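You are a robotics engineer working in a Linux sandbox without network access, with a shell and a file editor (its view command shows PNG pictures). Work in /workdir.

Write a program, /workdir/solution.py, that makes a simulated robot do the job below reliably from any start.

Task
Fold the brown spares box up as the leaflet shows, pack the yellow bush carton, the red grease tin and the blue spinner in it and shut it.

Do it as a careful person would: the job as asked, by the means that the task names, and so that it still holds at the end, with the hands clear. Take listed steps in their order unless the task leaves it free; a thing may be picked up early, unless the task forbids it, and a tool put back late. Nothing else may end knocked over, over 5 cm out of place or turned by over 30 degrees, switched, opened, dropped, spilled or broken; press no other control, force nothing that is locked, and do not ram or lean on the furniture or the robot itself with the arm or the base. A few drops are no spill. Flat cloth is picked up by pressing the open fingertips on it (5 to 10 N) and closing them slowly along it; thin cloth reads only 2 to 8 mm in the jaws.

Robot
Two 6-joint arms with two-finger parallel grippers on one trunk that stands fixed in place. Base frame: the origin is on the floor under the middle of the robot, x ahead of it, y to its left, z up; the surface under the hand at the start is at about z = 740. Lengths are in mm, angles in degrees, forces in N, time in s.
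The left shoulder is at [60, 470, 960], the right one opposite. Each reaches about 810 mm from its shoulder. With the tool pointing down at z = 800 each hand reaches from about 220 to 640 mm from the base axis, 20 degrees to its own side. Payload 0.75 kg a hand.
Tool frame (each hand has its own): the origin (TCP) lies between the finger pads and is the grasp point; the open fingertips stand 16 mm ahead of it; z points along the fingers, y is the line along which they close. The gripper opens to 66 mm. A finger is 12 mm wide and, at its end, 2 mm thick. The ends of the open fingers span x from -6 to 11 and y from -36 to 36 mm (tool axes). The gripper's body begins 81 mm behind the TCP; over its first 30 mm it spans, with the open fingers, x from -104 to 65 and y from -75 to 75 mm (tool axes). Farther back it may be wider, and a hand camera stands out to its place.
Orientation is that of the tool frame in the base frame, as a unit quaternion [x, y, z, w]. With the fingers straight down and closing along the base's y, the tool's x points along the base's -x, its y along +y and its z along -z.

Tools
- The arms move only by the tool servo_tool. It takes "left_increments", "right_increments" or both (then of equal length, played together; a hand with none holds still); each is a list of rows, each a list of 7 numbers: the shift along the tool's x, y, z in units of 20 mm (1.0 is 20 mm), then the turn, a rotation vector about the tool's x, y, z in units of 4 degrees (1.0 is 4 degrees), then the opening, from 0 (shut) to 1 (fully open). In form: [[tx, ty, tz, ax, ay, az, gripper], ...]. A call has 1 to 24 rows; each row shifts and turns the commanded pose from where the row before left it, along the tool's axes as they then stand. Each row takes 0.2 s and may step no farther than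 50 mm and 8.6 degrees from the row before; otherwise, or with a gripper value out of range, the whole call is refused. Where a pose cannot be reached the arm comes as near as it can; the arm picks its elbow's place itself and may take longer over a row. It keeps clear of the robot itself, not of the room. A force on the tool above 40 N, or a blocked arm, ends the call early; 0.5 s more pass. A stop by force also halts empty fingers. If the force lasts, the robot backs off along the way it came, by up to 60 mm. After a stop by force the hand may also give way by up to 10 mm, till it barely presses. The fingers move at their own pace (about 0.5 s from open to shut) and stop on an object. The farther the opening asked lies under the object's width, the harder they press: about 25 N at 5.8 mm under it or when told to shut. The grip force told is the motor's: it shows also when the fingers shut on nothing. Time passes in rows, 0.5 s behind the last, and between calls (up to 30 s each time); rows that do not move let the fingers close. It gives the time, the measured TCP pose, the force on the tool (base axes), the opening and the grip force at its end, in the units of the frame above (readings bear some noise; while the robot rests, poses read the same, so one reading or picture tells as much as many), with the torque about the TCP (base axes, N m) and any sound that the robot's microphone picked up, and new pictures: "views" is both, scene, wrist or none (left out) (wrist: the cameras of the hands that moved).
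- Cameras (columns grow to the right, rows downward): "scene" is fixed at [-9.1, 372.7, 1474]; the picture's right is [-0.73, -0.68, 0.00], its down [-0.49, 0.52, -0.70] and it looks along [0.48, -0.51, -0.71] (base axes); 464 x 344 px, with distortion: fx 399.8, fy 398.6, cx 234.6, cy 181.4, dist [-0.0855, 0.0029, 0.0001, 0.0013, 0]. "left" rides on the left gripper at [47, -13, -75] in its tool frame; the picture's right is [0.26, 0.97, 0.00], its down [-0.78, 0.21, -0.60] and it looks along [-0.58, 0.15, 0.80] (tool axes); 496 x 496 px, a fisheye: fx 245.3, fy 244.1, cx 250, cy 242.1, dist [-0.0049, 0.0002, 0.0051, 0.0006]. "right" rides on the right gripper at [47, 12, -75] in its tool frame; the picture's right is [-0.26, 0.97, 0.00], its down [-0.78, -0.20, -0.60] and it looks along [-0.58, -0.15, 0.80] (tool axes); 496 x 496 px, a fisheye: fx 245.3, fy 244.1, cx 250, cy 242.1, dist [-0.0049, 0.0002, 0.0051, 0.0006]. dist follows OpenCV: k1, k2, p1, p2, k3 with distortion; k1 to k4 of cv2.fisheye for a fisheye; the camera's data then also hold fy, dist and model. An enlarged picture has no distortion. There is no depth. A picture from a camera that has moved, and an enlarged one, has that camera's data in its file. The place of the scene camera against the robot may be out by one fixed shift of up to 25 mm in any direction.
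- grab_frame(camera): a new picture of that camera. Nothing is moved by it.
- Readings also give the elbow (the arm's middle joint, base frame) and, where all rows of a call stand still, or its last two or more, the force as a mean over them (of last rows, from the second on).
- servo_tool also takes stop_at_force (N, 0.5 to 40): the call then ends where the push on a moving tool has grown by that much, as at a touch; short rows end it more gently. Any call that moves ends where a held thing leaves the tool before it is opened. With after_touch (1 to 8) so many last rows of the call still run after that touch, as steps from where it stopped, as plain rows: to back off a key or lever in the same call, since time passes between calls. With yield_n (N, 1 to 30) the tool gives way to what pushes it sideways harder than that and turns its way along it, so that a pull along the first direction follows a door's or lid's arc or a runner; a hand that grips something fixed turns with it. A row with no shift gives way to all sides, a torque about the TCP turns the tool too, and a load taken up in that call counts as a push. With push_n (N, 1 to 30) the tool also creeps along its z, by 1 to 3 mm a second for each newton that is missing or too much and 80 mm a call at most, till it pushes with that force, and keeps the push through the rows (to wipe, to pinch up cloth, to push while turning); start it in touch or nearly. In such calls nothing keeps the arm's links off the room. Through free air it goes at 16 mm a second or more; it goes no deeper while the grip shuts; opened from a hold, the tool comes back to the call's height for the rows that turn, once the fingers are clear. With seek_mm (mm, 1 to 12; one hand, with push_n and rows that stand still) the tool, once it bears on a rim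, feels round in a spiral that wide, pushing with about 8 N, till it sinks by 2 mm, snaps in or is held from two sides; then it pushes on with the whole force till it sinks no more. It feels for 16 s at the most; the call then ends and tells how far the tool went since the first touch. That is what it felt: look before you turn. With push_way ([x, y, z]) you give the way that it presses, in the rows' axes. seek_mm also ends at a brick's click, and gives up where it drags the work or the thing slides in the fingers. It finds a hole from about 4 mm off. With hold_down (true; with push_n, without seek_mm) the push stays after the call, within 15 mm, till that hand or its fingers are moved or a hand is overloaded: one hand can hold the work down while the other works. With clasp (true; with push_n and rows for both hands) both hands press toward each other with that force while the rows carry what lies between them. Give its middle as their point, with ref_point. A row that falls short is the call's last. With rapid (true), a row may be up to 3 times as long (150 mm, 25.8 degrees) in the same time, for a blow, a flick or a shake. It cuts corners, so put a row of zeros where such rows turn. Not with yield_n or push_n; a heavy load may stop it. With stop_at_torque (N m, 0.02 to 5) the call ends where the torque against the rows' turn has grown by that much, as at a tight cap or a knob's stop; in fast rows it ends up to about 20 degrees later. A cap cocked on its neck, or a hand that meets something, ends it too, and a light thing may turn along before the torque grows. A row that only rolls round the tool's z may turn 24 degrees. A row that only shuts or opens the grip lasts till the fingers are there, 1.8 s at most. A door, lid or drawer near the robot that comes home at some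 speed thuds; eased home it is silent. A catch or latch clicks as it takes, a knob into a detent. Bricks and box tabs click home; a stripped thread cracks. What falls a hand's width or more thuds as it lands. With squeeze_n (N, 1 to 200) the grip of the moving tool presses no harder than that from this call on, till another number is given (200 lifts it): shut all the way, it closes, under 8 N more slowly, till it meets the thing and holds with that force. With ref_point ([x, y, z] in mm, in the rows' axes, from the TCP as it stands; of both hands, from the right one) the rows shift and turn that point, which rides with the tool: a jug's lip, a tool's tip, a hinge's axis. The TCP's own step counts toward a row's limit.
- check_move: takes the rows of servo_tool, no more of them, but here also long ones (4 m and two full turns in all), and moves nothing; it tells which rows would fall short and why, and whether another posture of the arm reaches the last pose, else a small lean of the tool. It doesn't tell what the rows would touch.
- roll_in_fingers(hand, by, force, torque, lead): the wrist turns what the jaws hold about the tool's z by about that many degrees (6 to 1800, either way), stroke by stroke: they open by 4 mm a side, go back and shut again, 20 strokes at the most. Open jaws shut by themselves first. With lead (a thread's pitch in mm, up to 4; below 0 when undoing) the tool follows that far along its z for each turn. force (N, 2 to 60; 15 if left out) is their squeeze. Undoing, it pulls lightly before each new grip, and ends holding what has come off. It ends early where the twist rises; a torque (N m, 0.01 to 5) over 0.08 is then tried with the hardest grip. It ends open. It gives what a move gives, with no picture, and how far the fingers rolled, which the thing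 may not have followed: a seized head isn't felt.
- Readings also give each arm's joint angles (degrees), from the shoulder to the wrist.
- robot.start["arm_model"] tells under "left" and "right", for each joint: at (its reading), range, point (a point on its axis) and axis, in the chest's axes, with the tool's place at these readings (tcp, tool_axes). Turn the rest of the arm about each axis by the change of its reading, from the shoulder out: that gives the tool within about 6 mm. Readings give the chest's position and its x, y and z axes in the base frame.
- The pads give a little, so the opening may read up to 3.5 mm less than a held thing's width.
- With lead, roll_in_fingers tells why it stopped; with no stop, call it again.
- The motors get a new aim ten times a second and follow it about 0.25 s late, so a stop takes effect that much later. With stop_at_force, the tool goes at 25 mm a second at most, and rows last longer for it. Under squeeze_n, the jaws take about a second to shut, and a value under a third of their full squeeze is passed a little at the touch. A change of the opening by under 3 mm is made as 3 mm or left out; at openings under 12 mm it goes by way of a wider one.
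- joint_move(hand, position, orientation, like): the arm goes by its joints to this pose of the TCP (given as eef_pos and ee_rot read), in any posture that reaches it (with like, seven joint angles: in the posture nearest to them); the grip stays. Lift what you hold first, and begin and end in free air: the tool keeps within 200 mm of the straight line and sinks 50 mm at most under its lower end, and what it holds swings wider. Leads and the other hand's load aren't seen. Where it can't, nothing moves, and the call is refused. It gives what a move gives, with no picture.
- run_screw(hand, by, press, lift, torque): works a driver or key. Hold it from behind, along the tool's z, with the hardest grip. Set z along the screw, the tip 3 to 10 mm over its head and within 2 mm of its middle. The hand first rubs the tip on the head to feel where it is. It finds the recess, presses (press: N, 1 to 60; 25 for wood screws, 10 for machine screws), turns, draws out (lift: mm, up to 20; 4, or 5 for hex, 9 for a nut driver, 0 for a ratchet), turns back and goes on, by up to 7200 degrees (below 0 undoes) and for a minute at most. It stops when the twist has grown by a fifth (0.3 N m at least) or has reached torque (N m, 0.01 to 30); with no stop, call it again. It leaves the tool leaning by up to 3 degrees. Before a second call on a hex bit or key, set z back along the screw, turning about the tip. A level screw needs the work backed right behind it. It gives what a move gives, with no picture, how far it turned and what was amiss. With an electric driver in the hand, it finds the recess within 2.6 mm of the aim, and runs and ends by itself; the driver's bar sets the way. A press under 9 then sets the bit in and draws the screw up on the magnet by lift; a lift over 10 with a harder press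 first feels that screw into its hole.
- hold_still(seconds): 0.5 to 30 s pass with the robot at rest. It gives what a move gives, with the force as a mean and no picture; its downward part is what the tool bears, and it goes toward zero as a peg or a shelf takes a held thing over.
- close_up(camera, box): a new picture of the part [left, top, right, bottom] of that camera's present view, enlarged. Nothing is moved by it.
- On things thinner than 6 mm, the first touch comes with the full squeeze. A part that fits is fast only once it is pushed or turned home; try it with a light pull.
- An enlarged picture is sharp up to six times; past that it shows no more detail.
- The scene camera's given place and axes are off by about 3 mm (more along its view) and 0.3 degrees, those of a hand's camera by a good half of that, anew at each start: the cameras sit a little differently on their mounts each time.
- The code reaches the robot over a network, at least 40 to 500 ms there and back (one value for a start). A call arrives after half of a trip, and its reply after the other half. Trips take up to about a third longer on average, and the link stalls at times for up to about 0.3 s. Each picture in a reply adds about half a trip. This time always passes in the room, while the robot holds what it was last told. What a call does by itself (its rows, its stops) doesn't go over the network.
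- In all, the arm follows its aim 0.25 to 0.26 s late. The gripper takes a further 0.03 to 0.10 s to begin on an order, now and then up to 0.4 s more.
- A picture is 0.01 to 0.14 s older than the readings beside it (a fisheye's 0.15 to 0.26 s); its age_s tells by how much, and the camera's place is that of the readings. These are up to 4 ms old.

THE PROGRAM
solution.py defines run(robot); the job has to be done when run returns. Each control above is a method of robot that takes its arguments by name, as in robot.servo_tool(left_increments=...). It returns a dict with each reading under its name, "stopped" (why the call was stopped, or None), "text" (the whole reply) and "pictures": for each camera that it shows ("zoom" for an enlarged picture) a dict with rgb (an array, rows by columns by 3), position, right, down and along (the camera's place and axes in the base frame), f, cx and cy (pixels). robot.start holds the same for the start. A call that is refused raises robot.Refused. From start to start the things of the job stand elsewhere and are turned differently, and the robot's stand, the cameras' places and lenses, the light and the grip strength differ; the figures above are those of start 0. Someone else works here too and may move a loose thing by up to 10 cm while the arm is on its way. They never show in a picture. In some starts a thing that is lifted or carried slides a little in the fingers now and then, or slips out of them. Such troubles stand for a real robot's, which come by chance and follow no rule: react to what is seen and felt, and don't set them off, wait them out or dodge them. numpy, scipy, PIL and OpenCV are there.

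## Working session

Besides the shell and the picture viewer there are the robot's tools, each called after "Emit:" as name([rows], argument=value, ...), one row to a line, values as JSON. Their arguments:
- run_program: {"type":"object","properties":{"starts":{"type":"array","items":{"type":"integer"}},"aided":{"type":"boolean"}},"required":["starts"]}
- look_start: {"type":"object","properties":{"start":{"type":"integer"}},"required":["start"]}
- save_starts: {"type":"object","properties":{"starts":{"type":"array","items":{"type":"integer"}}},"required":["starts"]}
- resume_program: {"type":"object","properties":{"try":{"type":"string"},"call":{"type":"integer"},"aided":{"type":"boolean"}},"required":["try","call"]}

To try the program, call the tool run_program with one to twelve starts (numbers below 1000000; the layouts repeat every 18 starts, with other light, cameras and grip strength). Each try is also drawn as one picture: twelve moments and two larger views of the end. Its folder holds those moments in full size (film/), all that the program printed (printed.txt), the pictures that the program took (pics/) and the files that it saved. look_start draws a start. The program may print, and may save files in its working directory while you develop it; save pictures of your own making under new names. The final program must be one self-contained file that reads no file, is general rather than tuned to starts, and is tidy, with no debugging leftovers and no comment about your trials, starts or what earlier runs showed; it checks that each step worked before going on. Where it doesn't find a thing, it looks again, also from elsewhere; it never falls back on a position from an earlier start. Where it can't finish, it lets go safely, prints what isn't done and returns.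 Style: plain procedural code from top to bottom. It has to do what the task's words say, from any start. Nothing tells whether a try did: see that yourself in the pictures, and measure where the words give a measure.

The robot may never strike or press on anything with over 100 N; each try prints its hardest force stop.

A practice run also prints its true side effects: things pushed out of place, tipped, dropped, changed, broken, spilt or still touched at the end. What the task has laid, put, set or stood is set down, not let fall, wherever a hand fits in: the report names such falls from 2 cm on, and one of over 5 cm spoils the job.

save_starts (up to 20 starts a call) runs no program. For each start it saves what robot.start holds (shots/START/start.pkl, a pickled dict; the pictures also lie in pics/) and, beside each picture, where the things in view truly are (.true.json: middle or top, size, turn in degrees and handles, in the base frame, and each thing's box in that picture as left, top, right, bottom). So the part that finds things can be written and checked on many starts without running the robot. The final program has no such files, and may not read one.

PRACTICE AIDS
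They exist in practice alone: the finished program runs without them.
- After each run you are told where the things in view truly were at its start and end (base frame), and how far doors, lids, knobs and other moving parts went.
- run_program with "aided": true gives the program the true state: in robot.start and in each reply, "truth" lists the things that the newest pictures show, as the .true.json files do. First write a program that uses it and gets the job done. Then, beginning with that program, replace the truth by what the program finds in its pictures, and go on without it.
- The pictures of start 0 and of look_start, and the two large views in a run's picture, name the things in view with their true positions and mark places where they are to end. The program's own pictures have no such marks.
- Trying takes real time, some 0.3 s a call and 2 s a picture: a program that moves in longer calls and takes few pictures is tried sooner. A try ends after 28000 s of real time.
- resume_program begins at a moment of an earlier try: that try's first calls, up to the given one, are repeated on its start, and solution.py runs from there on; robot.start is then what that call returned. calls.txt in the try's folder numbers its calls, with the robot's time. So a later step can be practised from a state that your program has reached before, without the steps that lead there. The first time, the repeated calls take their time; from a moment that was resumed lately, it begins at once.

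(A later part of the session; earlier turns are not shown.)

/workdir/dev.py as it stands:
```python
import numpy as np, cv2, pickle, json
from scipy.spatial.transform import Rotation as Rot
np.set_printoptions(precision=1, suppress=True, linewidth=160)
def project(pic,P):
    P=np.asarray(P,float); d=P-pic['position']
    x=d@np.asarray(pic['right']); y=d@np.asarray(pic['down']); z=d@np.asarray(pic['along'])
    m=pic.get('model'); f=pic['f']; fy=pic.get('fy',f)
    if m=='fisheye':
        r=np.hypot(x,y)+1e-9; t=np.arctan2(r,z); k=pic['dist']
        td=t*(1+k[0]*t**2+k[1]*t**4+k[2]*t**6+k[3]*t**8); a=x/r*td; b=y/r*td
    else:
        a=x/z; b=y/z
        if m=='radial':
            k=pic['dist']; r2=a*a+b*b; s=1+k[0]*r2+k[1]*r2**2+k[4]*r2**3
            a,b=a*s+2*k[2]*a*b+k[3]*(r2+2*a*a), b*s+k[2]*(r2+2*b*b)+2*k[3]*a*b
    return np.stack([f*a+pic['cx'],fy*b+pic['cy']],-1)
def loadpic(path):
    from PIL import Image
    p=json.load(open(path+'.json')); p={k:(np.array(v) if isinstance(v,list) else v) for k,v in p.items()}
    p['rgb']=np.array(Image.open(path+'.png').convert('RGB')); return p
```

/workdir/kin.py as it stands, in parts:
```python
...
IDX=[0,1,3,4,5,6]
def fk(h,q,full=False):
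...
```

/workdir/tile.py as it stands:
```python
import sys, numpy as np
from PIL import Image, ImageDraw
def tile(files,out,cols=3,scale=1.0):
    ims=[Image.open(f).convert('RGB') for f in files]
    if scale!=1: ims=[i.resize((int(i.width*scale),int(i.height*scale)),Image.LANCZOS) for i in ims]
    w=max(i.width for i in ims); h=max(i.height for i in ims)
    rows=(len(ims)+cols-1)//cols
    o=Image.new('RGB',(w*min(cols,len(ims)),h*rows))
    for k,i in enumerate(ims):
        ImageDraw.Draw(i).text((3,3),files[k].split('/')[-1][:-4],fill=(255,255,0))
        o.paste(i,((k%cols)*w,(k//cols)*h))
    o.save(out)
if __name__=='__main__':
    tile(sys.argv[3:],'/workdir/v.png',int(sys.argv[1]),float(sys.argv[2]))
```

View /workdir/v.png

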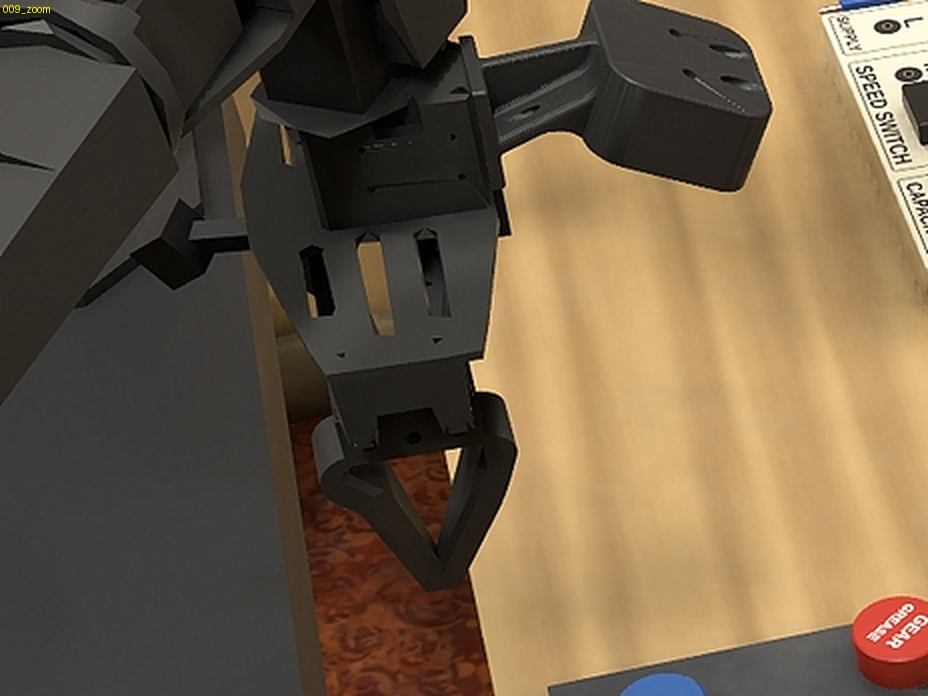

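```bash
cd /workdir; cat > lib.py <<'E'
import numpy as np, cv2, pickle, json, os
from scipy.spatial.transform import Rotation as Rot
from dev import project
np.set_printoptions(precision=1, suppress=True, linewidth=200)
S={'cmd':{}, 'grip':{}, 'last':None, 'n':0}
G={}
def log(*a):
    with open('log.txt','a') as f: print(*a,file=f)
def unit(v): v=np.asarray(v,float); return v/np.linalg.norm(v)
def rot(axis,deg): return Rot.from_rotvec(unit(axis)*np.radians(deg)).as_matrix()
X,Y,Z=np.eye(3)
DOWN=np.diag([-1.,1,-1])
def tool(z,y):
    z=unit(z); y=unit(y-z*np.dot(y,z)); return np.column_stack([np.cross(y,z),y,z])
def pose(h,r=None):
    r=r or S['last']; return np.array(r[h+'_eef_pos'],float),Rot.from_quat(r[h+'_ee_rot']).as_matrix()
def force(h): return np.array(S['last'].get(h+'_mean force',S['last'][h+'_ft_force']))
def call(name,**k):
    r=getattr(G['robot'],name)(**k); S['n']+=1
    if 'left_eef_pos' in r: S['last']={a:b for a,b in r.items() if a not in('pictures','truth')}
    G['r']=r
    if r.get('truth'): S['truth']={t['name'].replace('brown spares box ','').replace('brown spares ',''):t for t in r['truth']}
    return r
def mark(tag=''):
    pickle.dump(S,open(f'state_{S["n"]}.pkl','wb')); log('== mark',S['n'],tag)
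def begin(robot,resume=None):
    G['robot']=robot
    if resume:
        S.update(pickle.load(open(f'/workdir/runs/{resume[0]}/state_{resume[1]}.pkl','rb')))
    else:
        S['last']={a:b for a,b in robot.start.items() if a not in('pictures','truth')}
        for h in('left','right'): S['cmd'][h]=pose(h); S['grip'][h]=1.
        if robot.start.get('truth'): S['truth']={t['name'].replace('brown spares box ','').replace('brown spares ',''):t for t in robot.start['truth']}
def interp(a,b,t):
    return a[0]+(b[0]-a[0])*t, a[1]@Rot.from_rotvec(Rot.from_matrix(a[1].T@b[1]).as_rotvec()*t).as_matrix()
def play(paths,step=40,turn=8,**opt):
    """paths: {hand:[(p,R,grip),...]} of equal length, in commanded coordinates"""
    hands=list(paths); cur={h:(*S['cmd'][h],S['grip'][h]) for h in hands}; rows={h:[] for h in hands}; ps={h:[] for h in hands}
    for k in range(len(paths[hands[0]])):
        n=1
        for h in hands:
            a,b=cur[h],paths[h][k]
            n=max(n,int(np.ceil(np.linalg.norm(b[0]-a[0])/step-1e-6)),int(np.ceil(np.degrees(Rot.from_matrix(a[1].T@b[1]).magnitude())/turn-1e-6)))
        for h in hands:
            a,b=cur[h],paths[h][k]; prev=a; g=a[2] if len(b)<3 or b[2] is None else b[2]
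            for i in range(1,n+1):
                p,R=interp(a,b,i/n)
                rows[h].append([float(x) for x in np.r_[prev[1].T@(p-prev[0])/20,np.degrees(Rot.from_matrix(prev[1].T@R).as_rotvec())/4,a[2]+(g-a[2])*i/n]])
                prev=(p,R); ps[h].append((p,R))
            cur[h]=(b[0],b[1],g)
    N=len(rows[hands[0]]); views=opt.pop('views',None)
    for i in range(0,N,24):
        o=dict(opt)
        if views and i+24>=N: o['views']=views
        r=call('servo_tool',**{h+'_increments':rows[h][i:i+24] for h in hands},**o)
        for h in hands:
            j=min(i+24,N)-1; S['cmd'][h]=ps[h][j]; S['grip'][h]=rows[h][j][6]
        t=r['text'].split('\n'); ex=[l for l in t if not l.startswith(('left_','right_','time','chest','left joints','right joints'))]
        if ex: log('   >>',S['n'],' | '.join(ex)[:400])
        if r['stopped']:
            for h in hands: S['cmd'][h]=pose(h)
            return r
    return r
def go(h,p,R=None,g=None,**opt):
    return play({h:[(np.array(p,float),S['cmd'][h][1] if R is None else R,g)]},**opt)
def show(h,tag=''):
    p,R=pose(h); c=S['cmd'][h]
    log(S['n'],tag,h,'p',p,'cmd-p',c[0]-p,'drot',np.degrees(Rot.from_matrix(c[1]@R.T).as_rotvec()),'F',force(h),'gap',S['last'][h+'_finger_gap'],S['last'][h+'_gripper_force'])
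def grab(c):
    r=call('grab_frame',camera=c); return r['pictures'][c]
def zoom(P,half=60,cam='scene'):
    if 'scene' not in S: S['scene']={k:v for k,v in G['robot'].start['pictures']['scene'].items() if k!='rgb'}
    p=project(S['scene'],P); p=np.clip(p,[half,half*.75],[464-half,344-half*.75])
    return call('close_up',camera='scene',box=[int(p[0]-half),int(p[1]-half*.75),int(p[0]+half),int(p[1]+half*.75)])['pictures']['zoom']
def angles():
    T=S.get('truth',{}); b=T.get('box')
    return (f"box {b['centre']} yaw {b['yaw']} tilt {b['tilt']} " if b else '')+' '.join(f"{k.replace('right','N').replace('left','F').replace(' ','_')}={t['now']:.0f}" for k,t in T.items() if 'now' in t)
E
cat > solution.py <<'E'
import sys; sys.path.insert(0,'/workdir')
from lib import *
def run(robot):
    begin(robot)
    c=np.array(S['truth']['box']['centre']); sc=robot.start['pictures']['scene']
    zoom(c,120)
    data=[]
    go('left',[330,330,1020],DOWN)
    for h,sg in(('right',1),('left',-1)):
        for off,tilt,ax,spin in [((-30,-20,200),0,X,0),((-30,-20,120),0,X,0),((-30,-20,60),0,X,0),((0,0,100),0,X,45),((0,0,100),0,X,90),((0,0,100),30,X,90),((0,0,100),30,X,0),((0,0,100),55,X,0),((0,0,100),30,-Y,0),((0,0,100),30,-Y,90),((-30,-50,100),25,Y,45),((-30,-20,120),0,X,0)]:
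            R=rot(ax*([sg,1,1]),tilt)@rot(Z,spin*sg)@DOWN
            if h=='left': R=rot(X,-15)@R
            p=c+np.array(off)*[1,sg,1]+([0,70,0] if h=='left' else 0)
            play({h:[(p,R,1),(p,R,1)]}); show(h); pic=grab(h)
            data.append((h,dict(S['last']),pic))
        go(h,[330,-330*sg,1020],DOWN)
    pickle.dump((data,S['truth']),open('cal.pkl','wb'))
    h='left'; a=sc['along']; p=sc['position']+a*520
    log(p,sc['position'])
    for y,g in((sc['right'],1),(sc['right'],0),(a,0)):
        for s in (1,-1):
            R=tool(sc['down'],y*s)
            if Rot.from_matrix(R@S['cmd'][h][1].T).magnitude()<np.pi/2+.3: break
        play({h:[(p,R,g),(p,R,g),(p,R,g),(p,R,g)]}); show(h); log(R)
        zoom(p-R[:,2]*60,110); zoom(p-R[:,2]*25,50); grab(h)
E
```

```text
(no output)
```

Emit:
run_program(starts=[17], aided=true)

```text
start 17: the program ran to its end; ended at 86 s after 64 calls; force stops 0; side effects: none; picture: runs/004_start17/film.png
truly, at the start (base frame, mm): brown spares box middle [395.0, -148.0, 749.0], turned -179.0 degrees; yellow bush carton middle [385.0, 131.0, 758.0], turned 24.0 degrees; brown spares box inside top [395.0, -149.0, 751.0], turned -179.0 degrees; red grease tin middle [509.0, 39.0, 758.0], turned 162.0 degrees; blue spinner middle [282.0, 26.0, 758.0], turned 111.0 degrees; black work board middle [396.0, -194.0, 744.0], turned -89.0 degrees; brown spares box back wall middle [397.0, -260.0, 749.0], turned to -0.0 degrees (shut 90.0, open 0.0); brown spares box right side middle [288.0, -149.0, 749.0], turned to -0.0 degrees (shut 90.0, open 0.0); brown spares box right back ear middle [290.0, -261.0, 749.0], turned to 0.0 degrees (shut 90.0, open 0.0); brown spares box left side middle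 [502.0, -146.0, 749.0], turned to -0.0 degrees (shut 90.0, open 0.0); brown spares box left back ear middle [504.0, -258.0, 749.0], turned to 0.0 degrees (shut 90.0, open 0.0); brown spares box front wall middle [393.0, -35.0, 749.0], turned to -0.0 degrees (shut 90.0, open 0.0); brown spares box right front ear middle [286.0, -37.0, 749.0], turned to -0.0 degrees (shut 90.0, open 0.0); brown spares box inner wall middle [393.0, 22.0, 749.0], turned to 0.0 degrees (shut 90.0, open 0.0); brown spares box lid middle [398.0, -367.0, 749.0], turned to 0.0 degrees (shut 90.0, open 0.0); brown spares box wall top middle [393.0, -7.0, 749.0], turned to -0.0 degrees (shut 90.0, open 0.0)
truly, at the end (base frame, mm): brown spares box middle [395.0, -148.0, 749.0], turned -179.0 degrees; yellow bush carton middle [385.0, 131.0, 758.0], turned 24.0 degrees; brown spares box inside top [395.0, -149.0, 751.0], turned -179.0 degrees; red grease tin middle [509.0, 39.0, 758.0], turned 162.0 degrees; blue spinner middle [282.0, 26.0, 758.0], turned 111.0 degrees; brown spares box right lid wing middle [301.0, -372.0, 749.0], turned to 0.0 degrees (shut 90.0, open 0.0); brown spares box lid middle [398.0, -367.0, 749.0], turned to 0.0 degrees (shut 90.0, open 0.0); brown spares box right back ear middle [290.0, -261.0, 749.0], turned to 0.0 degrees (shut 90.0, open 0.0); brown spares box back wall middle [397.0, -260.0, 749.0], turned to -0.0 degrees (shut 90.0, open 0.0); brown spares box lid flap middle [400.0, -469.0, 749.0], turned to 0.0 degrees (shut 90.0, open 0.0); black work board middle [396.0, -194.0, 744.0], turned -89.0 degrees; brown spares box left lid wing middle [495.0, -369.0, 749.0], turned to 0.0 degrees (shut 90.0, open 0.0); brown spares box right side middle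 [288.0, -149.0, 749.0], turned to -0.0 degrees (shut 90.0, open 0.0); brown spares box left back ear middle [504.0, -258.0, 749.0], turned to 0.0 degrees (shut 90.0, open 0.0); purple plug middle [493.0, 291.0, 746.0], turned 90.0 degrees; brown spares box inner wall middle [393.0, 22.0, 749.0], turned to 0.0 degrees (shut 90.0, open 0.0)
truly, parts that move: brown spares box back wall turns from 90 (shut) to 0 (open) degrees: -0 at the start, -0 to -0 on the way, -0 at the end; brown spares box right side turns from 90 (shut) to 0 (open) degrees: -0 at the start, -0 to -0 on the way, -0 at the end; brown spares box right back ear turns from 90 (shut) to 0 (open) degrees: 0 at the start, 0 to 0 on the way, 0 at the end; brown spares box left side turns from 90 (shut) to 0 (open) degrees: -0 at the start, -0 to -0 on the way, -0 at the end; brown spares box left back ear turns from 90 (shut) to 0 (open) degrees: 0 at the start, 0 to 0 on the way, 0 at the end; brown spares box front wall turns from 90 (shut) to 0 (open) degrees: -0 at the start, -0 to -0 on the way, -0 at the end; brown spares box right front ear turns from 90 (shut) to 0 (open) degrees: -0 at the start, -0 to -0 on the way, -0 at the end; brown spares box inner wall turns from 90 (shut) to 0 (open) degrees: 0 at the start, 0 to 0 on the way, 0 at the end
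```

```bash
cd /workdir; cut -c1-200 runs/004_start17/log.txt; ls runs/004_start17/pics/*.png | xargs -n1 basename | tr '\n' ' '; python3 tile.py 3 1 $(ls runs/004_start17/pics/*zoom.png | tail -6)
```

```text
3  right p [ 365.6 -168.2  954.3] cmd-p [-0.6  0.2 -5.3] drot [-0.5  0.3 -0.1] F [0.9 1.4 3.8] gap 65.9 0.1
5  right p [ 367.4 -167.3  876.3] cmd-p [-2.4 -0.7 -7.3] drot [-0.6  0.3  0. ] F [-0.3  0.5  3.8] gap 65.9 0.1
7  right p [ 369.5 -165.7  814.8] cmd-p [-4.5 -2.3 -5.8] drot [-0.5  0.3  0.1] F [1.  1.2 3.9] gap 65.9 0.0
9  right p [ 394.7 -147.   850.8] cmd-p [ 0.3 -1.  -1.8] drot [-0.   0.1 -0. ] F [-3.4 -2.5  1.5] gap 65.9 0.0
11  right p [ 395.  -146.7  850.8] cmd-p [ 0.  -1.3 -1.8] drot [-0.2  0.   0.2] F [-1.6 -1.4  2. ] gap 65.9 0.1
13  right p [ 393.9 -146.1  842.6] cmd-p [ 1.1 -1.9  6.4] drot [ 0.6 -0.8 -0.4] F [10.5  7.6 -4.5] gap 65.9 0.1
15  right p [ 393.  -148.4  843.1] cmd-p [2.  0.4 5.9] drot [ 0.5 -0.9 -0. ] F [ 2.4  1.5 -5. ] gap 65.9 0.0
17  right p [ 396.1 -145.7  854.4] cmd-p [-1.1 -2.3 -5.4] drot [-0.2  0.7 -0. ] F [0.9 1.2 4.3] gap 65.9 0.0
19  right p [ 394.5 -149.1  851.5] cmd-p [ 0.5  1.1 -2.5] drot [-0.3  0.1  0.1] F [-5.5 -7.2  1.5] gap 65.9 0.0
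21  right p [ 395.6 -148.6  851.3] cmd-p [-0.6  0.6 -2.3] drot [-0.3 -0.   0.4] F [-1.7 -3.1  2.4] gap 65.9 0.0
23  right p [ 365.1 -196.7  851.7] cmd-p [-0.1 -1.3 -2.7] drot [-0.2  0.3 -0.1] F [-8.7 -5.9  0.1] gap 65.9 0.0
25  right p [ 365.3 -167.5  863.6] cmd-p [-0.3 -0.5  5.4] drot [ 0.5 -0.7  0. ] F [ 9.6  9.9 -2.1] gap 65.9 0.2
28  left p [367.3 -56.6 951.5] cmd-p [-2.3 -1.4 -2.5] drot [-0.5  0.1 -0.1] F [-12.9  19.   -4.8] gap 65.9 0.1
30  left p [369.2 -57.5 877. ] cmd-p [-4.2 -0.5 -8. ] drot [-0.2  0.3 -0.4] F [ 0.8 -1.8  5. ] gap 65.9 0.1
32  left p [369.3 -57.6 813.3] cmd-p [-4.3 -0.4 -4.3] drot [-0.1  0.3 -0.3] F [ 2.3 -3.6  2.4] gap 65.9 0.2
34  left p [395.1 -78.4 850.2] cmd-p [-0.1  0.4 -1.2] drot [-0.2  0.1 -0.1] F [-5.3  7.1  2.8] gap 65.9 0.1
36  left p [394.7 -78.5 849.7] cmd-p [ 0.3  0.5 -0.7] drot [-0.3 -0.1 -0.1] F [-4.6  6.4  1.1] gap 65.9 0.0
38  left p [392.3 -77.5 834.3] cmd-p [ 2.7 -0.5 14.7] drot [-1.1 -1.   0.4] F [ 11.2 -14.7  -6.9] gap 65.9 0.0
40  left p [392.3 -76.5 834.4] cmd-p [ 2.7 -1.5 14.6] drot [-1.3 -0.9  0.2] F [ 7.2 -9.1 -6.4] gap 65.9 0.1
42  left p [396.2 -80.5 853.9] cmd-p [-1.2  2.5 -4.9] drot [ 0.   0.5 -0.1] F [ 1.5 -2.2  2.8] gap 65.9 0.1
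44  left p [396.2 -76.7 850. ] cmd-p [-1.2 -1.3 -1. ] drot [-0.3 -0.3  0.2] F [-7.9 16.   0.6] gap 65.9 0.1
46  left p [397.6 -77.8 850.9] cmd-p [-2.6 -0.2 -1.9] drot [-0.1  0.1 -0.2] F [ 1.7 -4.4  1.9] gap 65.9 0.0
48  left p [366.8 -28.4 849. ] cmd-p [-1.8  0.4  0. ] drot [-0.4  0.3  0.2] F [ 5.5 -6.   2.7] gap 65.9 0.0
50  left p [363.5 -55.7 852.6] cmd-p [ 1.5 -2.3 16.4] drot [-1.6 -0.8  0.3] F [ 3.8 -5.9 -5.2] gap 65.9 0.1
[ 385.2  183.  1056.2] [ 409.8  601.4 1364. ]
53  left p [ 385.7  184.7 1057.3] cmd-p [-0.5 -1.7 -1.1] drot [ 0.5 -0.2  0.1] F [-9.5 12.7 -5.4] gap 65.9 0.1
[[-0.  -1.   0. ]
 [-0.8  0.1  0.6]
 [-0.6 -0.  -0.8]]
57  left p [ 386.   184.6 1057.5] cmd-p [-0.8 -1.6 -1.3] drot [ 0.5 -0.   0.1] F [-7.2  9.8 -3.6] gap 0.0 25.9
[[-0.  -1.   0. ]
 [-0.8  0.1  0.6]
 [-0.6 -0.  -0.8]]
   >> 61 left hand out of reach, approached as far as the arm can: row 7 (row 7: joint 5, 6 at its end (1 is at the shoulder); short by 1.0 mm and 5.0 degrees)
61  left p [ 386.1  184.1 1058.3] cmd-p [-0.9 -1.1 -2.1] drot [ -1.4 -25.4  34.4] F [-10.2  13.   -5.3] gap 0.0 26.0
[[ 1.  -0.   0. ]
 [-0.1 -0.8  0.6]
 [ 0.  -0.6 -0.8]]
000_left.png 000_right.png 000_scene.png 001_zoom.png 004_right.png 007_right.png 009_right.png 011_right.png 014_right.png 016_right.png 019_right.png 021_right.png 024_right.png 026_right.png 029_right.png 031_right.png 035_left.png 037_left.png 040_left.png 042_left.png 045_left.png 047_left.png 050_left.png 052_left.png 055_left.png 057_left.png 060_left.png 062_left.png 066_zoom.png 067_zoom.png 068_left.png 071_zoom.png 072_zoom.png 073_left.png 075_zoom.png 076_zoom.png 077_left.png 
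```

View /workdir/v.png

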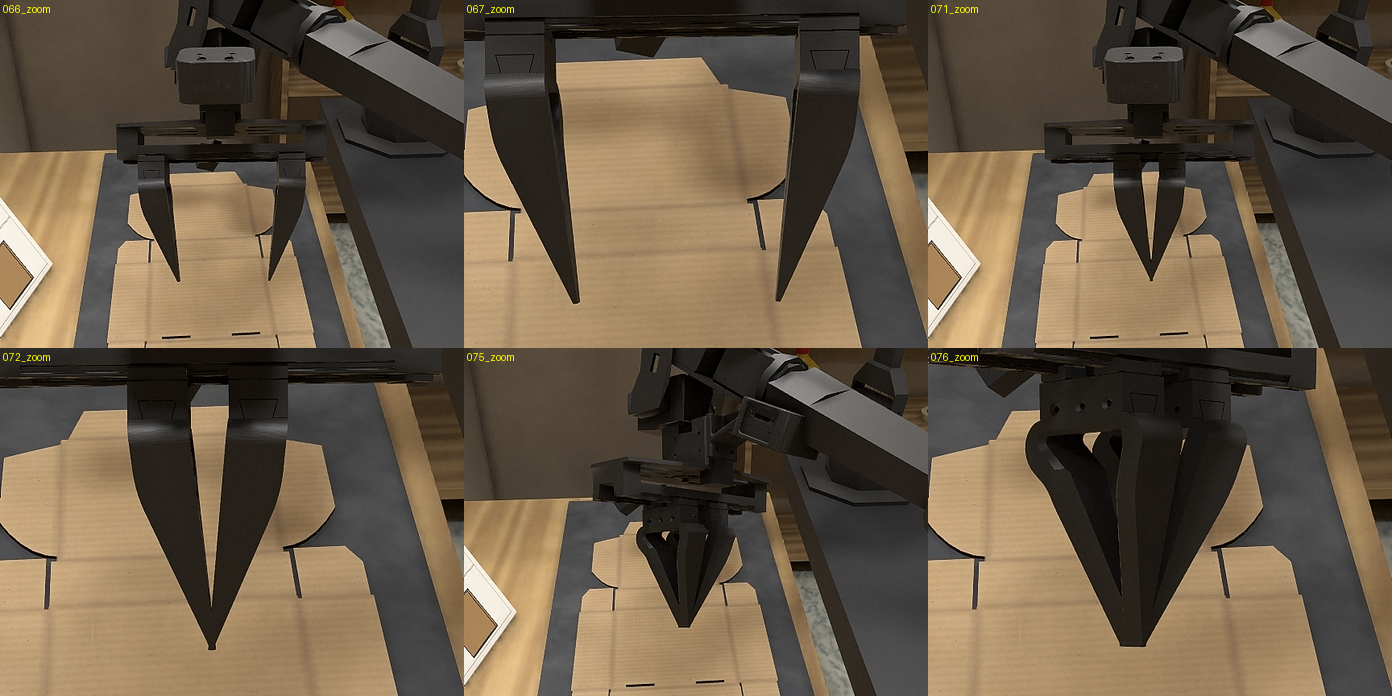

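```bash
cd /workdir; python3 tile.py 4 0.8 $(ls runs/004_start17/pics/*right.png | sed -n '2,13p')
```

```text
(no output)
```

View /workdir/v.png

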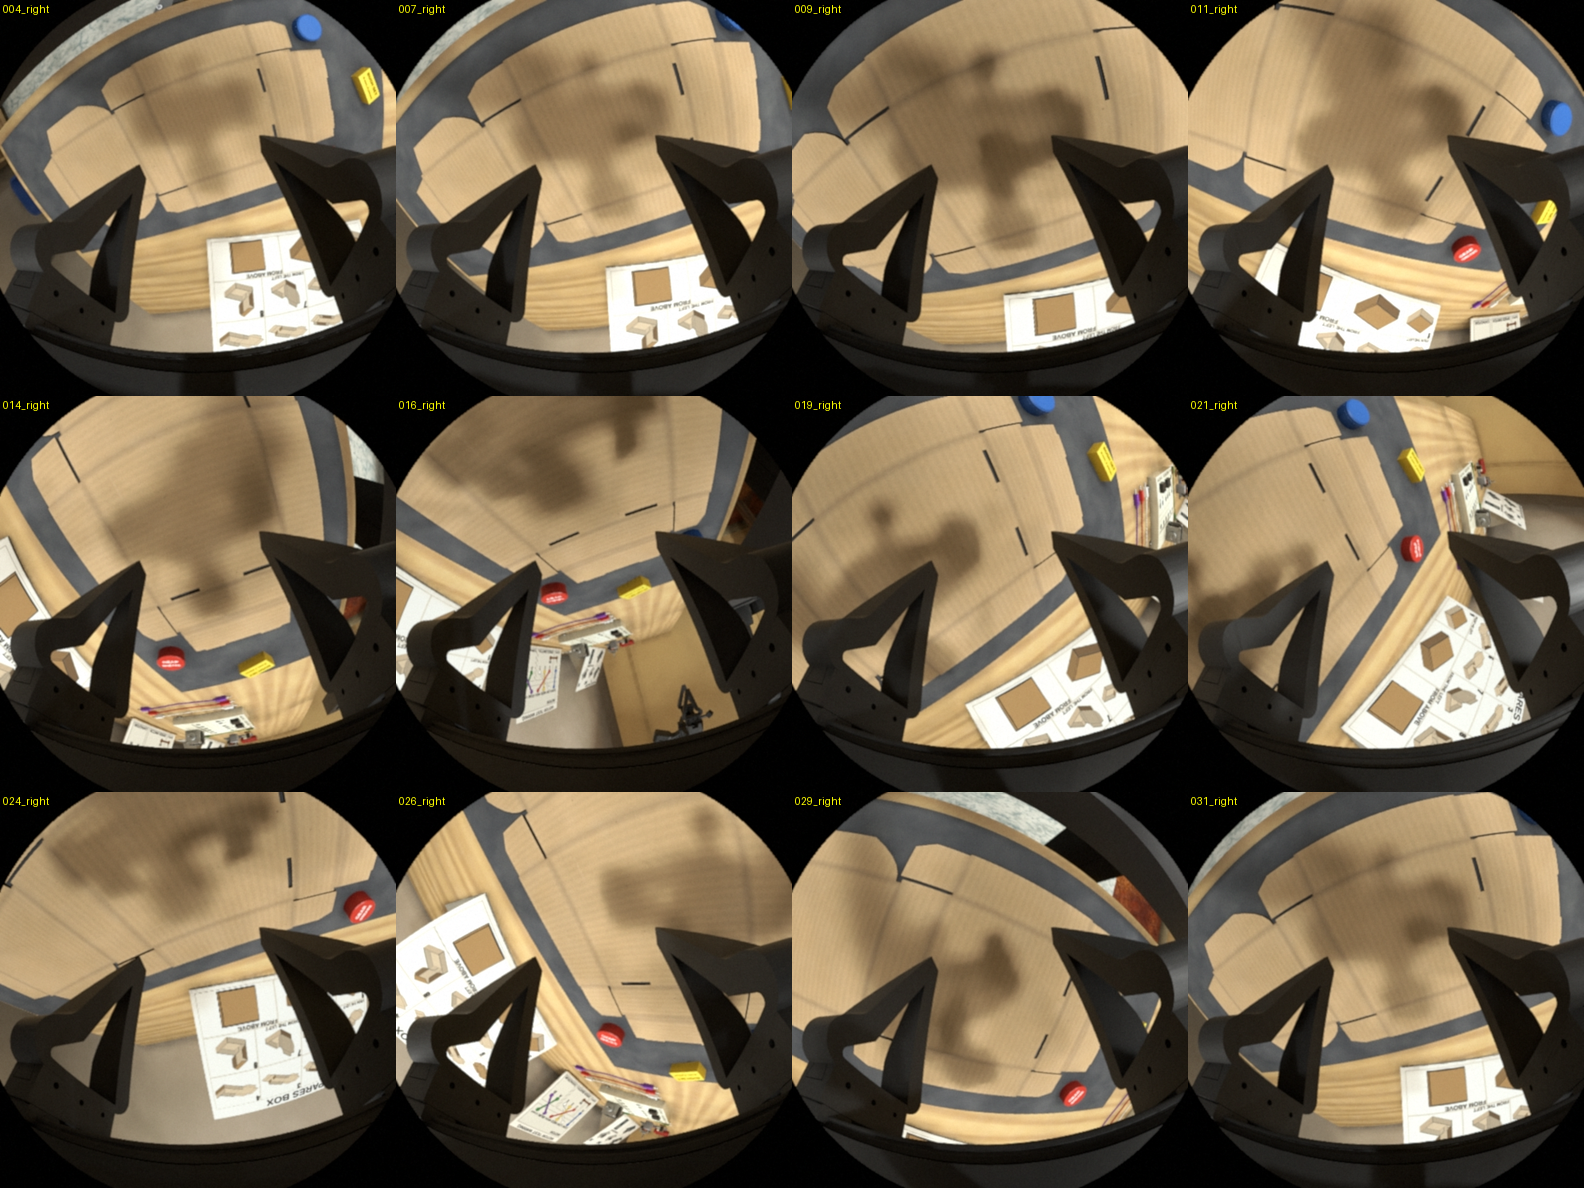

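```bash
cd /workdir; cat > model.py <<'E'
import numpy as np, cv2
from scipy.spatial.transform import Rotation as Rot
from dev import project
ZB=749.5; HT=1.5
def mirror(poly): return [(-u,v) for u,v in poly][::-1]
SIDE=[(81.5,-83.5),(132.3,-83.5),(132.3,83.5),(81.5,83.5)]
EARF=[(85,83.5),(130.8,83.5),(130.8,123),(120.8,143),(85,143)]
EARB=[(u,-v) for u,v in EARF][::-1]
WING=[(77.5,-294.5),(120,-278),(120,-192),(112,-175),(103,-161),(95,-151.5),(86,-146),(77.5,-144.5)]
# name: parent, hinge point, hinge axis, outline (counter-clockwise, flat blank)
PANELS={
 'base':(None,None,None,[(-81.5,-86.5),(81.5,-86.5),(81.5,86.5),(-81.5,86.5)]),
 'sideF':('base',(81.5,0),(0,-1),SIDE),'sideN':('base',(-81.5,0),(0,1),mirror(SIDE)),
 'earFF':('sideF',(0,83.5),(1,0),EARF),'earNF':('sideN',(0,83.5),(1,0),mirror(EARF)),
 'earFB':('sideF',(0,-83.5),(-1,0),EARB),'earNB':('sideN',(0,-83.5),(-1,0),mirror(EARB)),
 'front':('base',(0,86.5),(1,0),[(-81.5,86.5),(81.5,86.5),(83,93),(83,137.8),(-83,137.8),(-83,93)]),
 'top':('front',(0,137.8),(1,0),[(-79,137.8),(79,137.8),(79,144.6),(-79,144.6)]),
 'inner':('top',(0,144.6),(1,0),[(-79,144.6),(79,144.6),(76,193.8),(62,193.8),(60,196.8),(30,196.8),(28,193.8),(-28,193.8),(-30,196.8),(-60,196.8),(-62,193.8),(-76,193.8)]),
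 'back':('base',(0,-86.5),(-1,0),[(-81.5,-138),(81.5,-138),(81.5,-86.5),(-81.5,-86.5)]),
 'lid':('back',(0,-138),(-1,0),[(-77.5,-301),(77.5,-301),(77.5,-138),(-77.5,-138)]),
 'wingF':('lid',(77.5,0),(0,-1),WING),'wingN':('lid',(-77.5,0),(0,1),mirror(WING)),
 'tuck':('lid',(0,-301),(-1,0),[(-61,-343),(61,-343),(72,-301),(-72,-301)])}
SLOTS=[[(26.5,77.5),(26.5,82.3),(63,82.3),(63,77.5)]]; SLOTS.append(mirror(SLOTS[0]))
def frames(ang):
    F={}
    for n,(par,pt,ax,_) in PANELS.items():
        if par is None: F[n]=(np.eye(3),np.zeros(3)); continue
        r=Rot.from_rotvec(np.array([*ax,0.])*np.radians(ang.get(n,0))).as_matrix(); p=np.array([*pt,0.])
        R,t=F[par]; F[n]=(R@r,R@(p-r@p)+t)
    return F
def inside(poly,P):
    poly=np.array(poly,float); a=poly; b=np.roll(poly,-1,0); x=P[:,:1]; y=P[:,1:2]
    c=((a[:,1]>y)!=(b[:,1]>y))&(x<(b[:,0]-a[:,0])*(y-a[:,1])/(b[:,1]-a[:,1]+1e-12)+a[:,0])
    return c.sum(1)%2==1
def samples(step=5):
    out=[]
    for n,(_,_,_,poly) in PANELS.items():
        for pl in [poly]+(SLOTS if n=='base' else []):
            pl=np.array(pl,float)
            for a,b in zip(pl,np.roll(pl,-1,0)):
                L=np.linalg.norm(b-a); k=int(L/step)
                if L<4: continue
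                k=max(k,1); t=(b-a)/L
                for i in range(k):
                    p=a+(b-a)*(i+.5)/k; q=(p+np.array([t[1],-t[0]])*.7)[None]
                    crease=pl.shape[0]==len(poly) and np.allclose(pl,poly) and any(inside(P[3],q)[0] for m,P in PANELS.items() if m!=n)
                    out.append((n,p,t,crease))
    return out
SM=samples()
if __name__=='__main__':
    from PIL import Image
    im=np.array(Image.open('rect.png')); 
    for n,p,t,cr in SM:
        x=(p[0]/1.005+ (899-502)/3+17.3-150+150)*3; 
        x=(p[0]/1.005)*3+(899-502); y=646.5-p[1]/1.005*3
        cv2.circle(im,(int(x),int(y)),2,(0,0,255) if cr else (255,0,0),-1)
    Image.fromarray(np.rot90(im)).save('v.png')
E
cat > cal.py <<'E'
import sys,pickle
from model import *
np.set_printoptions(precision=1, suppress=True, linewidth=200)
from PIL import Image
E_=[s for s in SM if not s[3]]
P0=np.array([[*s[1],HT] for s in E_]); N0=np.array([[s[2][1],-s[2][0],0] for s in E_])
def fingermask(pic):
    g=cv2.GaussianBlur(pic['rgb'].astype(np.float32).max(2),(0,0),1); return g
def fit(pic,tcp,Rb,tb,x0=None,draw=None):
    rgb=pic['rgb'].astype(np.float32)
    L=cv2.GaussianBlur(rgb[...,0],(0,0),.7)
    W=P0@Rb.T+tb; WN=N0@Rb.T
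    def cam(x):
        R=Rot.from_rotvec(np.radians(x[3:])).as_matrix(); c=dict(pic)
        c['position']=tcp+x[:3]+R@(pic['position']-tcp)
        for k in('right','down','along'): c[k]=R@pic[k]
        return c
    x=np.zeros(6) if x0 is None else x0.copy()
    for rng in (24,18,12,8,6,4,3,2,2):
        c=cam(x); q=project(c,W); t=project(c,W+np.cross([0,0,1],WN)*.5)-q; n=np.c_[t[:,1],-t[:,0]]; n/=np.linalg.norm(n,axis=1)[:,None]
        n*=np.sign(((project(c,W+WN*.5)-q)*n).sum(1))[:,None]
        s=np.arange(-rng-1,rng+1.01,.5); Q=(q[:,None]+n[:,None]*s[None,:,None]).astype(np.float32)
        pr=cv2.remap(L,Q[...,0],Q[...,1],cv2.INTER_LINEAR)
        g=(pr[:,:-4]-pr[:,4:]); ss=s[2:-2]; k=np.argmax(g*np.exp(-.5*(ss/rng)**2),1); i=np.arange(len(q))
        kk=np.clip(k,1,g.shape[1]-2); d=ss[kk]+.5*np.clip(.5*(g[i,kk-1]-g[i,kk+1])/(g[i,kk-1]-2*g[i,kk]+g[i,kk+1]-1e-6),-1,1)
        ok=(g[i,k]>15)&(np.linalg.norm(q-[pic['cx'],pic['cy']],axis=1)<250)&(q>3).all(1)&(q<492).all(1)&(pr[i,np.minimum(k+7,len(s)-1)]>38)
        tgt=q+n*d[:,None]
        for it in range(4):
            f=lambda x:((project(cam(x),W)-tgt)*n).sum(1)[ok]
            r=f(x); J=np.stack([(f(x+e*.01)-r)/.01 for e in np.eye(6)],1); w=1/(1+(r/(rng/5))**2)**2
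            x=x-np.linalg.solve((J.T*w)@J+np.eye(6)*1e-2,(J.T*w)@r)
    r=f(x)
    if draw is not None:
        im=pic['rgb'].copy()
        for p,o in zip(project(cam(x),W),ok):
            if 0<p[0]<495 and 0<p[1]<495: im[int(p[1]+.5),int(p[0]+.5)]=(0,255,0) if o else (255,0,0)
        draw.append(im)
    return x,(np.abs(r)<1).sum(),ok.sum(),np.median(np.abs(r))
def boxpose(T):
    c=np.array(T['box']['centre'],float); num=0;den=0
    A=[];B=[]
    for k,uv in(('box',(0,0)),('right side',(-107,0)),('left side',(107,0)),('front wall',(0,112.2)),('back wall',(0,-112.2)),('inner wall',(0,169.5)),('lid',(0,-219.5)),('lid flap',(0,-321.5)),('wall top',(0,141.2)),('right back ear',(-107.5,-111.5)),('left back ear',(107.5,-111.5))):
        if k in T: A.append(complex(*uv)); B.append(complex(*T[k]['centre'][:2]))
    A=np.array(A);B=np.array(B); z=np.sum((B-B.mean())*np.conj(A-A.mean())); z/=abs(z); t=B.mean()-z*A.mean()
    return Rot.from_rotvec([0,0,np.angle(z)]).as_matrix(),np.array([t.real,t.imag,ZB])
if __name__=='__main__':
    data,T=pickle.load(open(sys.argv[1]+'/cal.pkl','rb')); Rb,tb=boxpose(T); ims=[]; out=[]
    for h,r,pic in data:
        tcp=np.array(r[h+'_eef_pos']); R=Rot.from_quat(r[h+'_ee_rot']).as_matrix()
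        x,a,b,m=fit(pic,tcp,Rb,tb,draw=ims); out.append((h,r,x,a,b,m))
        print(h[0],x[:3],x[3:],'tool',R.T@x[:3],R.T@x[3:],a,b,round(m,2),np.array(r[h+'_joint angles'])[[0,1,3,4,5,6]].round())
    pickle.dump(out,open(sys.argv[1]+'/err.pkl','wb'))
    Image.fromarray(np.vstack([np.hstack(ims[i*3:i*3+3]) for i in range(2)])).save('v.png')
E
python3 cal.py runs/004_start17
```

```text
r [-2.1 -3.6  4.8] [ 1.6  3.2 -5. ] tool [ 2.1 -3.6 -4.8] [-1.5  3.2  5. ] 335 345 0.16 [45. 16. 90.  0. 74. 44.]
r [-1.4 -3.3  4.9] [ 1.3  3.  -5.6] tool [ 1.4 -3.2 -4.9] [-1.3  3.   5.6] 287 297 0.19 [44. 21. 97.  0. 61. 44.]
r [-0.9 -3.8  4.3] [ 1.1  2.9 -6.1] tool [ 0.8 -3.8 -4.4] [-1.1  2.8  6.1] 193 203 0.21 [44. 28. 99.  0. 52. 44.]
r [-0.8 -3.9  4.6] [ 1.4  3.1 -5.6] tool [ 3.3 -2.2 -4.6] [-3.2  1.2  5.6] 242 247 0.18 [44. 30. 88.  0. 62. -1.]
r [-0.5 -3.   4.5] [ 1.4  3.2 -5.6] tool [ 3.   0.5 -4.5] [-3.2 -1.3  5.6] 186 191 0.13 [ 44.  30.  88.   0.  62. -46.]
r [ 4.4 -2.   7.3] [ 2.4  4.4 -4.7] tool [-1.8 -4.3 -7.4] [-1.5 -2.5  6.2] 181 183 0.14 [ 34.  24. 106.  40.  40. -85.]
r [ 3.7 -2.5  7.8] [ 2.5  4.2 -4.9] tool [-3.6  1.7 -8. ] [-2.5  1.2  6.3] 178 183 0.19 [ 34.  24. 107.  40.  40.   5.]
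r [10.8 -4.5 11.5] [ 3.4  4.  -4.2] tool [-11.    6.7 -10.2] [-3.4 -1.2  5.7] 182 189 0.11 [ 26.  26. 116.  84.  48. -42.]
r [  1.6 -11.1   0.6] [ 2.2  2.1 -6.5] tool [ -1.7 -11.1   0.2] [1.3 2.1 6.7] 155 162 0.15 [ 54.  22. 108. -40.  38.  83.]
r [  2.2 -10.6   1.3] [ 2.1  2.5 -6.5] tool [10.6 -2.6 -0. ] [-2.4  1.4  6.7] 174 187 0.18 [ 54.  22. 108. -40.  39.  -6.]
r [0.5 0.1 8.1] [ 0.5  3.  -5.1] tool [ 2.   2.2 -7.6] [-3.9  0.3  4.4] 222 234 0.17 [ 35.  33.  86.  14.  82. -15.]
r [-1.6 -2.9  4.8] [ 1.2  3.  -5.7] tool [ 1.6 -2.9 -4.7] [-1.3  3.1  5.7] 271 281 0.15 [45. 23. 97.  0. 61. 44.]
l [-0.8  0.7  8.8] [-1.   0.9 -0.2] tool [ 0.7 -1.6 -8.6] [ 1.   0.9 -0. ] 344 353 0.15 [57. 50. 32.  8. 85. 57.]
l [-1.  -0.6  8.7] [-1.   0.8 -0.1] tool [ 0.9 -2.8 -8.2] [ 1.   0.8 -0.1] 259 267 0.19 [57. 50. 46.  8. 71. 56.]
l [-1.1 -1.8  9. ] [-0.8  0.9  0.1] tool [ 1.1 -4.1 -8.2] [ 0.8  0.8 -0.3] 170 172 0.15 [57. 54. 52.  9. 62. 54.]
l [-1.9 -0.1  8.4] [-1.   0.8 -0.1] tool [-0.2 -3.  -8.1] [ 1.3 -0.1 -0.1] 295 296 0.19 [56. 69. 15.  8. 84. 11.]
l [-1.8  0.2  8.9] [-0.9  0.8 -0.1] tool [-2.1 -1.8 -8.7] [ 0.7 -0.9 -0.1] 289 290 0.13 [ 56.  69.  15.   8.  84. -34.]
l [-0.5  2.4  7.6] [-1.   0.5  0.2] tool [-3.6 -0.6 -7.1] [ 0.3 -1.  -0.5] 236 244 0.13 [ 51.  48.  69.  49.  37. -73.]
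l [0.4 0.7 8.9] [-1.   0.6  0.1] tool [-0.3 -5.6 -6.9] [ 1.   0.4 -0.4] 276 280 0.15 [51. 48. 70. 48. 37. 18.]
l [1.6 2.5 8.4] [-1.   0.4  0.3] tool [-1.7 -7.  -5.2] [ 1.  -0.2 -0.4] 272 272 0.14 [ 47.  48.  82. 106.  42. -39.]
l [-2.5 -0.9  7.4] [-0.8  1.1  0.2] tool [-1.3 -2.8 -7.3] [ 0.5  1.  -0.8] 185 185 0.14 [ 65.  50.  56. -27.  50.  82.]
l [-2.9  0.9  6.2] [-0.8  0.9  0.2] tool [-0.7  0.6 -6.8] [ 0.8 -0.5 -0.8] 220 222 0.15 [ 65.  50.  56. -28.  50.  -7.]
l [ 0.1 -0.1  9. ] [-1.   0.7 -0.1] tool [ 0.8 -4.2 -8. ] [ 1.2 -0.2  0.4] 280 282 0.18 [49. 66. 25. 28. 95.  2.]
l [-0.8 -1.   8.6] [-1.   0.9 -0. ] tool [ 1.  -3.  -8.1] [ 1.   0.9 -0.2] 229 232 0.17 [57. 52. 48.  8. 70. 55.]
```

```bash
cd /workdir; cat > reg.py <<'E'
import sys,pickle,numpy as np
from kin import *
np.set_printoptions(precision=2, suppress=True, linewidth=200)
out=pickle.load(open(sys.argv[1]+'/err.pkl','rb'))
for h in('right','left'):
  for mode in('J','J+mount','J+mount+base','J+mount+sag','J+mount+base+sag'):
    A=[];b=[]
    for hh,r,x,a,_,m in out:
        if hh!=h: continue
        q=np.array(r[h+'_joint angles'])[IDX]; P,R,pts,axs=fk(h,q,True)
        J=np.vstack([np.cross(axs,P-pts).T*np.pi/180,axs.T]); cols=[J]
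        if 'mount' in mode: cols.append(np.block([[R,0*R],[0*R,R*.15]]))
        if 'base' in mode: cols.append(np.vstack([np.eye(3),np.zeros((3,3))]))
        if 'sag' in mode:
            ms=[(.8,(pts[1]+pts[2])/2,1),(.7,(pts[2]+pts[4])/2,2),(1.0,P-R[:,2]*120,4)]
            tq=np.array([sum(np.cross(c-pts[j],[0,0,-9.8e-3*m_])@axs[j] for m_,c,l in ms if l>=j) for j in range(6)])
            cols.append((J*tq)[:,1:5])
        A.append(np.hstack(cols)*np.array([1,1,1,3,3,3])[:,None]); b.append(x*[1,1,1,3,3,3])
    A=np.vstack(A); b=np.concatenate(b); d=np.linalg.solve(A.T@A+np.eye(A.shape[1])*.02,A.T@b); e=(A@d-b).reshape(-1,6)/[1,1,1,3,3,3]
    print(h,mode,d,'rms',np.sqrt((e**2).mean(0)))
E
python3 reg.py runs/004_start17
```

```text
right J [-1.49 -0.37 -0.26  3.31  1.71  2.64] rms [0.85 1.03 0.61 0.18 0.44 0.2 ]
right J+mount [-1.35  0.16 -0.56  3.15  1.77  2.77 -0.08 -0.74 -3.37 -2.42  0.03  0.42] rms [0.28 0.31 0.26 0.23 0.17 0.1 ]
right J+mount+base [-0.78  0.26 -0.6   3.28  1.71  3.21  0.1  -0.65 -2.92 -1.74 -0.39  0.48  3.29 -3.74  0.99] rms [0.35 0.36 0.22 0.12 0.09 0.04]
right J+mount+sag [-1.37  0.15 -0.43  3.21  1.75  2.72 -0.18 -0.79 -3.51 -2.08 -0.2   0.41  0.   -0.04  0.07 -0.61] rms [0.21 0.36 0.24 0.2  0.17 0.09]
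right J+mount+base+sag [-0.82  0.03 -0.32  3.33  1.7   3.14  0.03 -0.67 -3.06 -1.51 -0.54  0.47  3.4  -3.35  0.65  0.02 -0.06  0.11 -0.37] rms [0.24 0.39 0.24 0.1  0.08 0.04]
left J [-0.17 -1.13  0.77  1.09 -0.02 -0.26] rms [1.02 1.2  0.75 0.11 0.23 0.23]
left J+mount [-0.14 -0.41 -0.03  0.89  0.13 -0.13  0.45 -0.83 -3.76  1.69  1.24  0.02] rms [0.5  0.51 0.37 0.2  0.15 0.11]
left J+mount+base [ 0.21 -0.55  0.04  0.91  0.09  0.17  0.49 -1.01 -3.48  1.01  1.15 -0.03  3.34  2.39 -1.05] rms [0.49 0.45 0.4  0.14 0.14 0.08]
left J+mount+sag [-0.21 -0.53  2.13  1.08  0.27 -0.26  0.34 -1.01 -3.07  1.24  0.67  0.04  0.   -0.52  0.45 -0.35] rms [0.42 0.52 0.38 0.14 0.12 0.12]
left J+mount+base+sag [ 0.08 -0.61  1.87  1.05  0.22  0.01  0.4  -1.15 -2.93  0.85  0.79 -0.    2.54  1.93 -0.92  0.   -0.46  0.35 -0.14] rms [0.42 0.46 0.38 0.12 0.1  0.1 ]
```

```bash
cd /workdir; cat > t1.py <<'E'
from dev import *
from PIL import Image
ims=[]
for s in (0,3,5,17):
  d=pickle.load(open(f'shots/{s}/start.pkl','rb')); row=[]
  for h in('left','right'):
    pic=d['pictures'][h]; p=np.array(d[h+'_eef_pos']); R=Rot.from_quat(d[h+'_ee_rot']).as_matrix()
    print(s,h,R.T@(pic['position']-p),(R.T@pic['along']).round(3).tolist(),pic['f'],pic['fy'],pic['cx'],pic['cy'],pic['dist'].tolist(),pic['rgb'].shape)
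    for sg in(-1,1):
        c=project(pic,p+R@[0,33*sg,16]); x0,y0=(c-20).astype(int); K=8
        im=cv2.resize((255*(pic['rgb'][y0:y0+40,x0:x0+40]/255.)**.5).astype(np.uint8),None,fx=K,fy=K,interpolation=cv2.INTER_CUBIC)
        for x in(-6,6):
            for y in(33,35):
                q=(project(pic,p+R@[x,y*sg,16])-[x0,y0]+.5)*K; cv2.circle(im,(int(q[0]),int(q[1])),3,(255,0,0) if y==33 else (0,255,0),-1)
        row.append(im)
  ims.append(np.hstack(row))
Image.fromarray(np.vstack(ims)).save('v.png')
E
python3 t1.py
```

```text
0 left [ 47.6 -12.1 -75.3] [-0.576, 0.154, 0.802] 245.3 244.1 250.0 242.1 [-0.0049, 0.0002, 0.0051, 0.0006] (496, 496, 3)
0 right [ 47.4  11.2 -74.2] [-0.576, -0.153, 0.803] 245.3 244.1 250.0 242.1 [-0.0049, 0.0002, 0.0051, 0.0006] (496, 496, 3)
3 left [ 47.4 -13.3 -74.9] [-0.577, 0.153, 0.803] 245.3 244.1 250.0 242.1 [-0.0049, 0.0002, 0.0051, 0.0006] (496, 496, 3)
3 right [ 45.7  13.  -74.2] [-0.578, -0.153, 0.802] 245.3 244.1 250.0 242.1 [-0.0049, 0.0002, 0.0051, 0.0006] (496, 496, 3)
5 left [ 47.4 -12.1 -75.3] [-0.577, 0.153, 0.803] 245.3 244.1 250.0 242.1 [-0.0049, 0.0002, 0.0051, 0.0006] (496, 496, 3)
5 right [ 48.   11.6 -74.2] [-0.577, -0.155, 0.802] 245.3 244.1 250.0 242.1 [-0.0049, 0.0002, 0.0051, 0.0006] (496, 496, 3)
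17 left [ 47.4 -13.1 -75.1] [-0.576, 0.155, 0.802] 245.3 244.1 250.0 242.1 [-0.0049, 0.0002, 0.0051, 0.0006] (496, 496, 3)
17 right [ 45.6  12.6 -74.4] [-0.577, -0.151, 0.802] 245.3 244.1 250.0 242.1 [-0.0049, 0.0002, 0.0051, 0.0006] (496, 496, 3)
```

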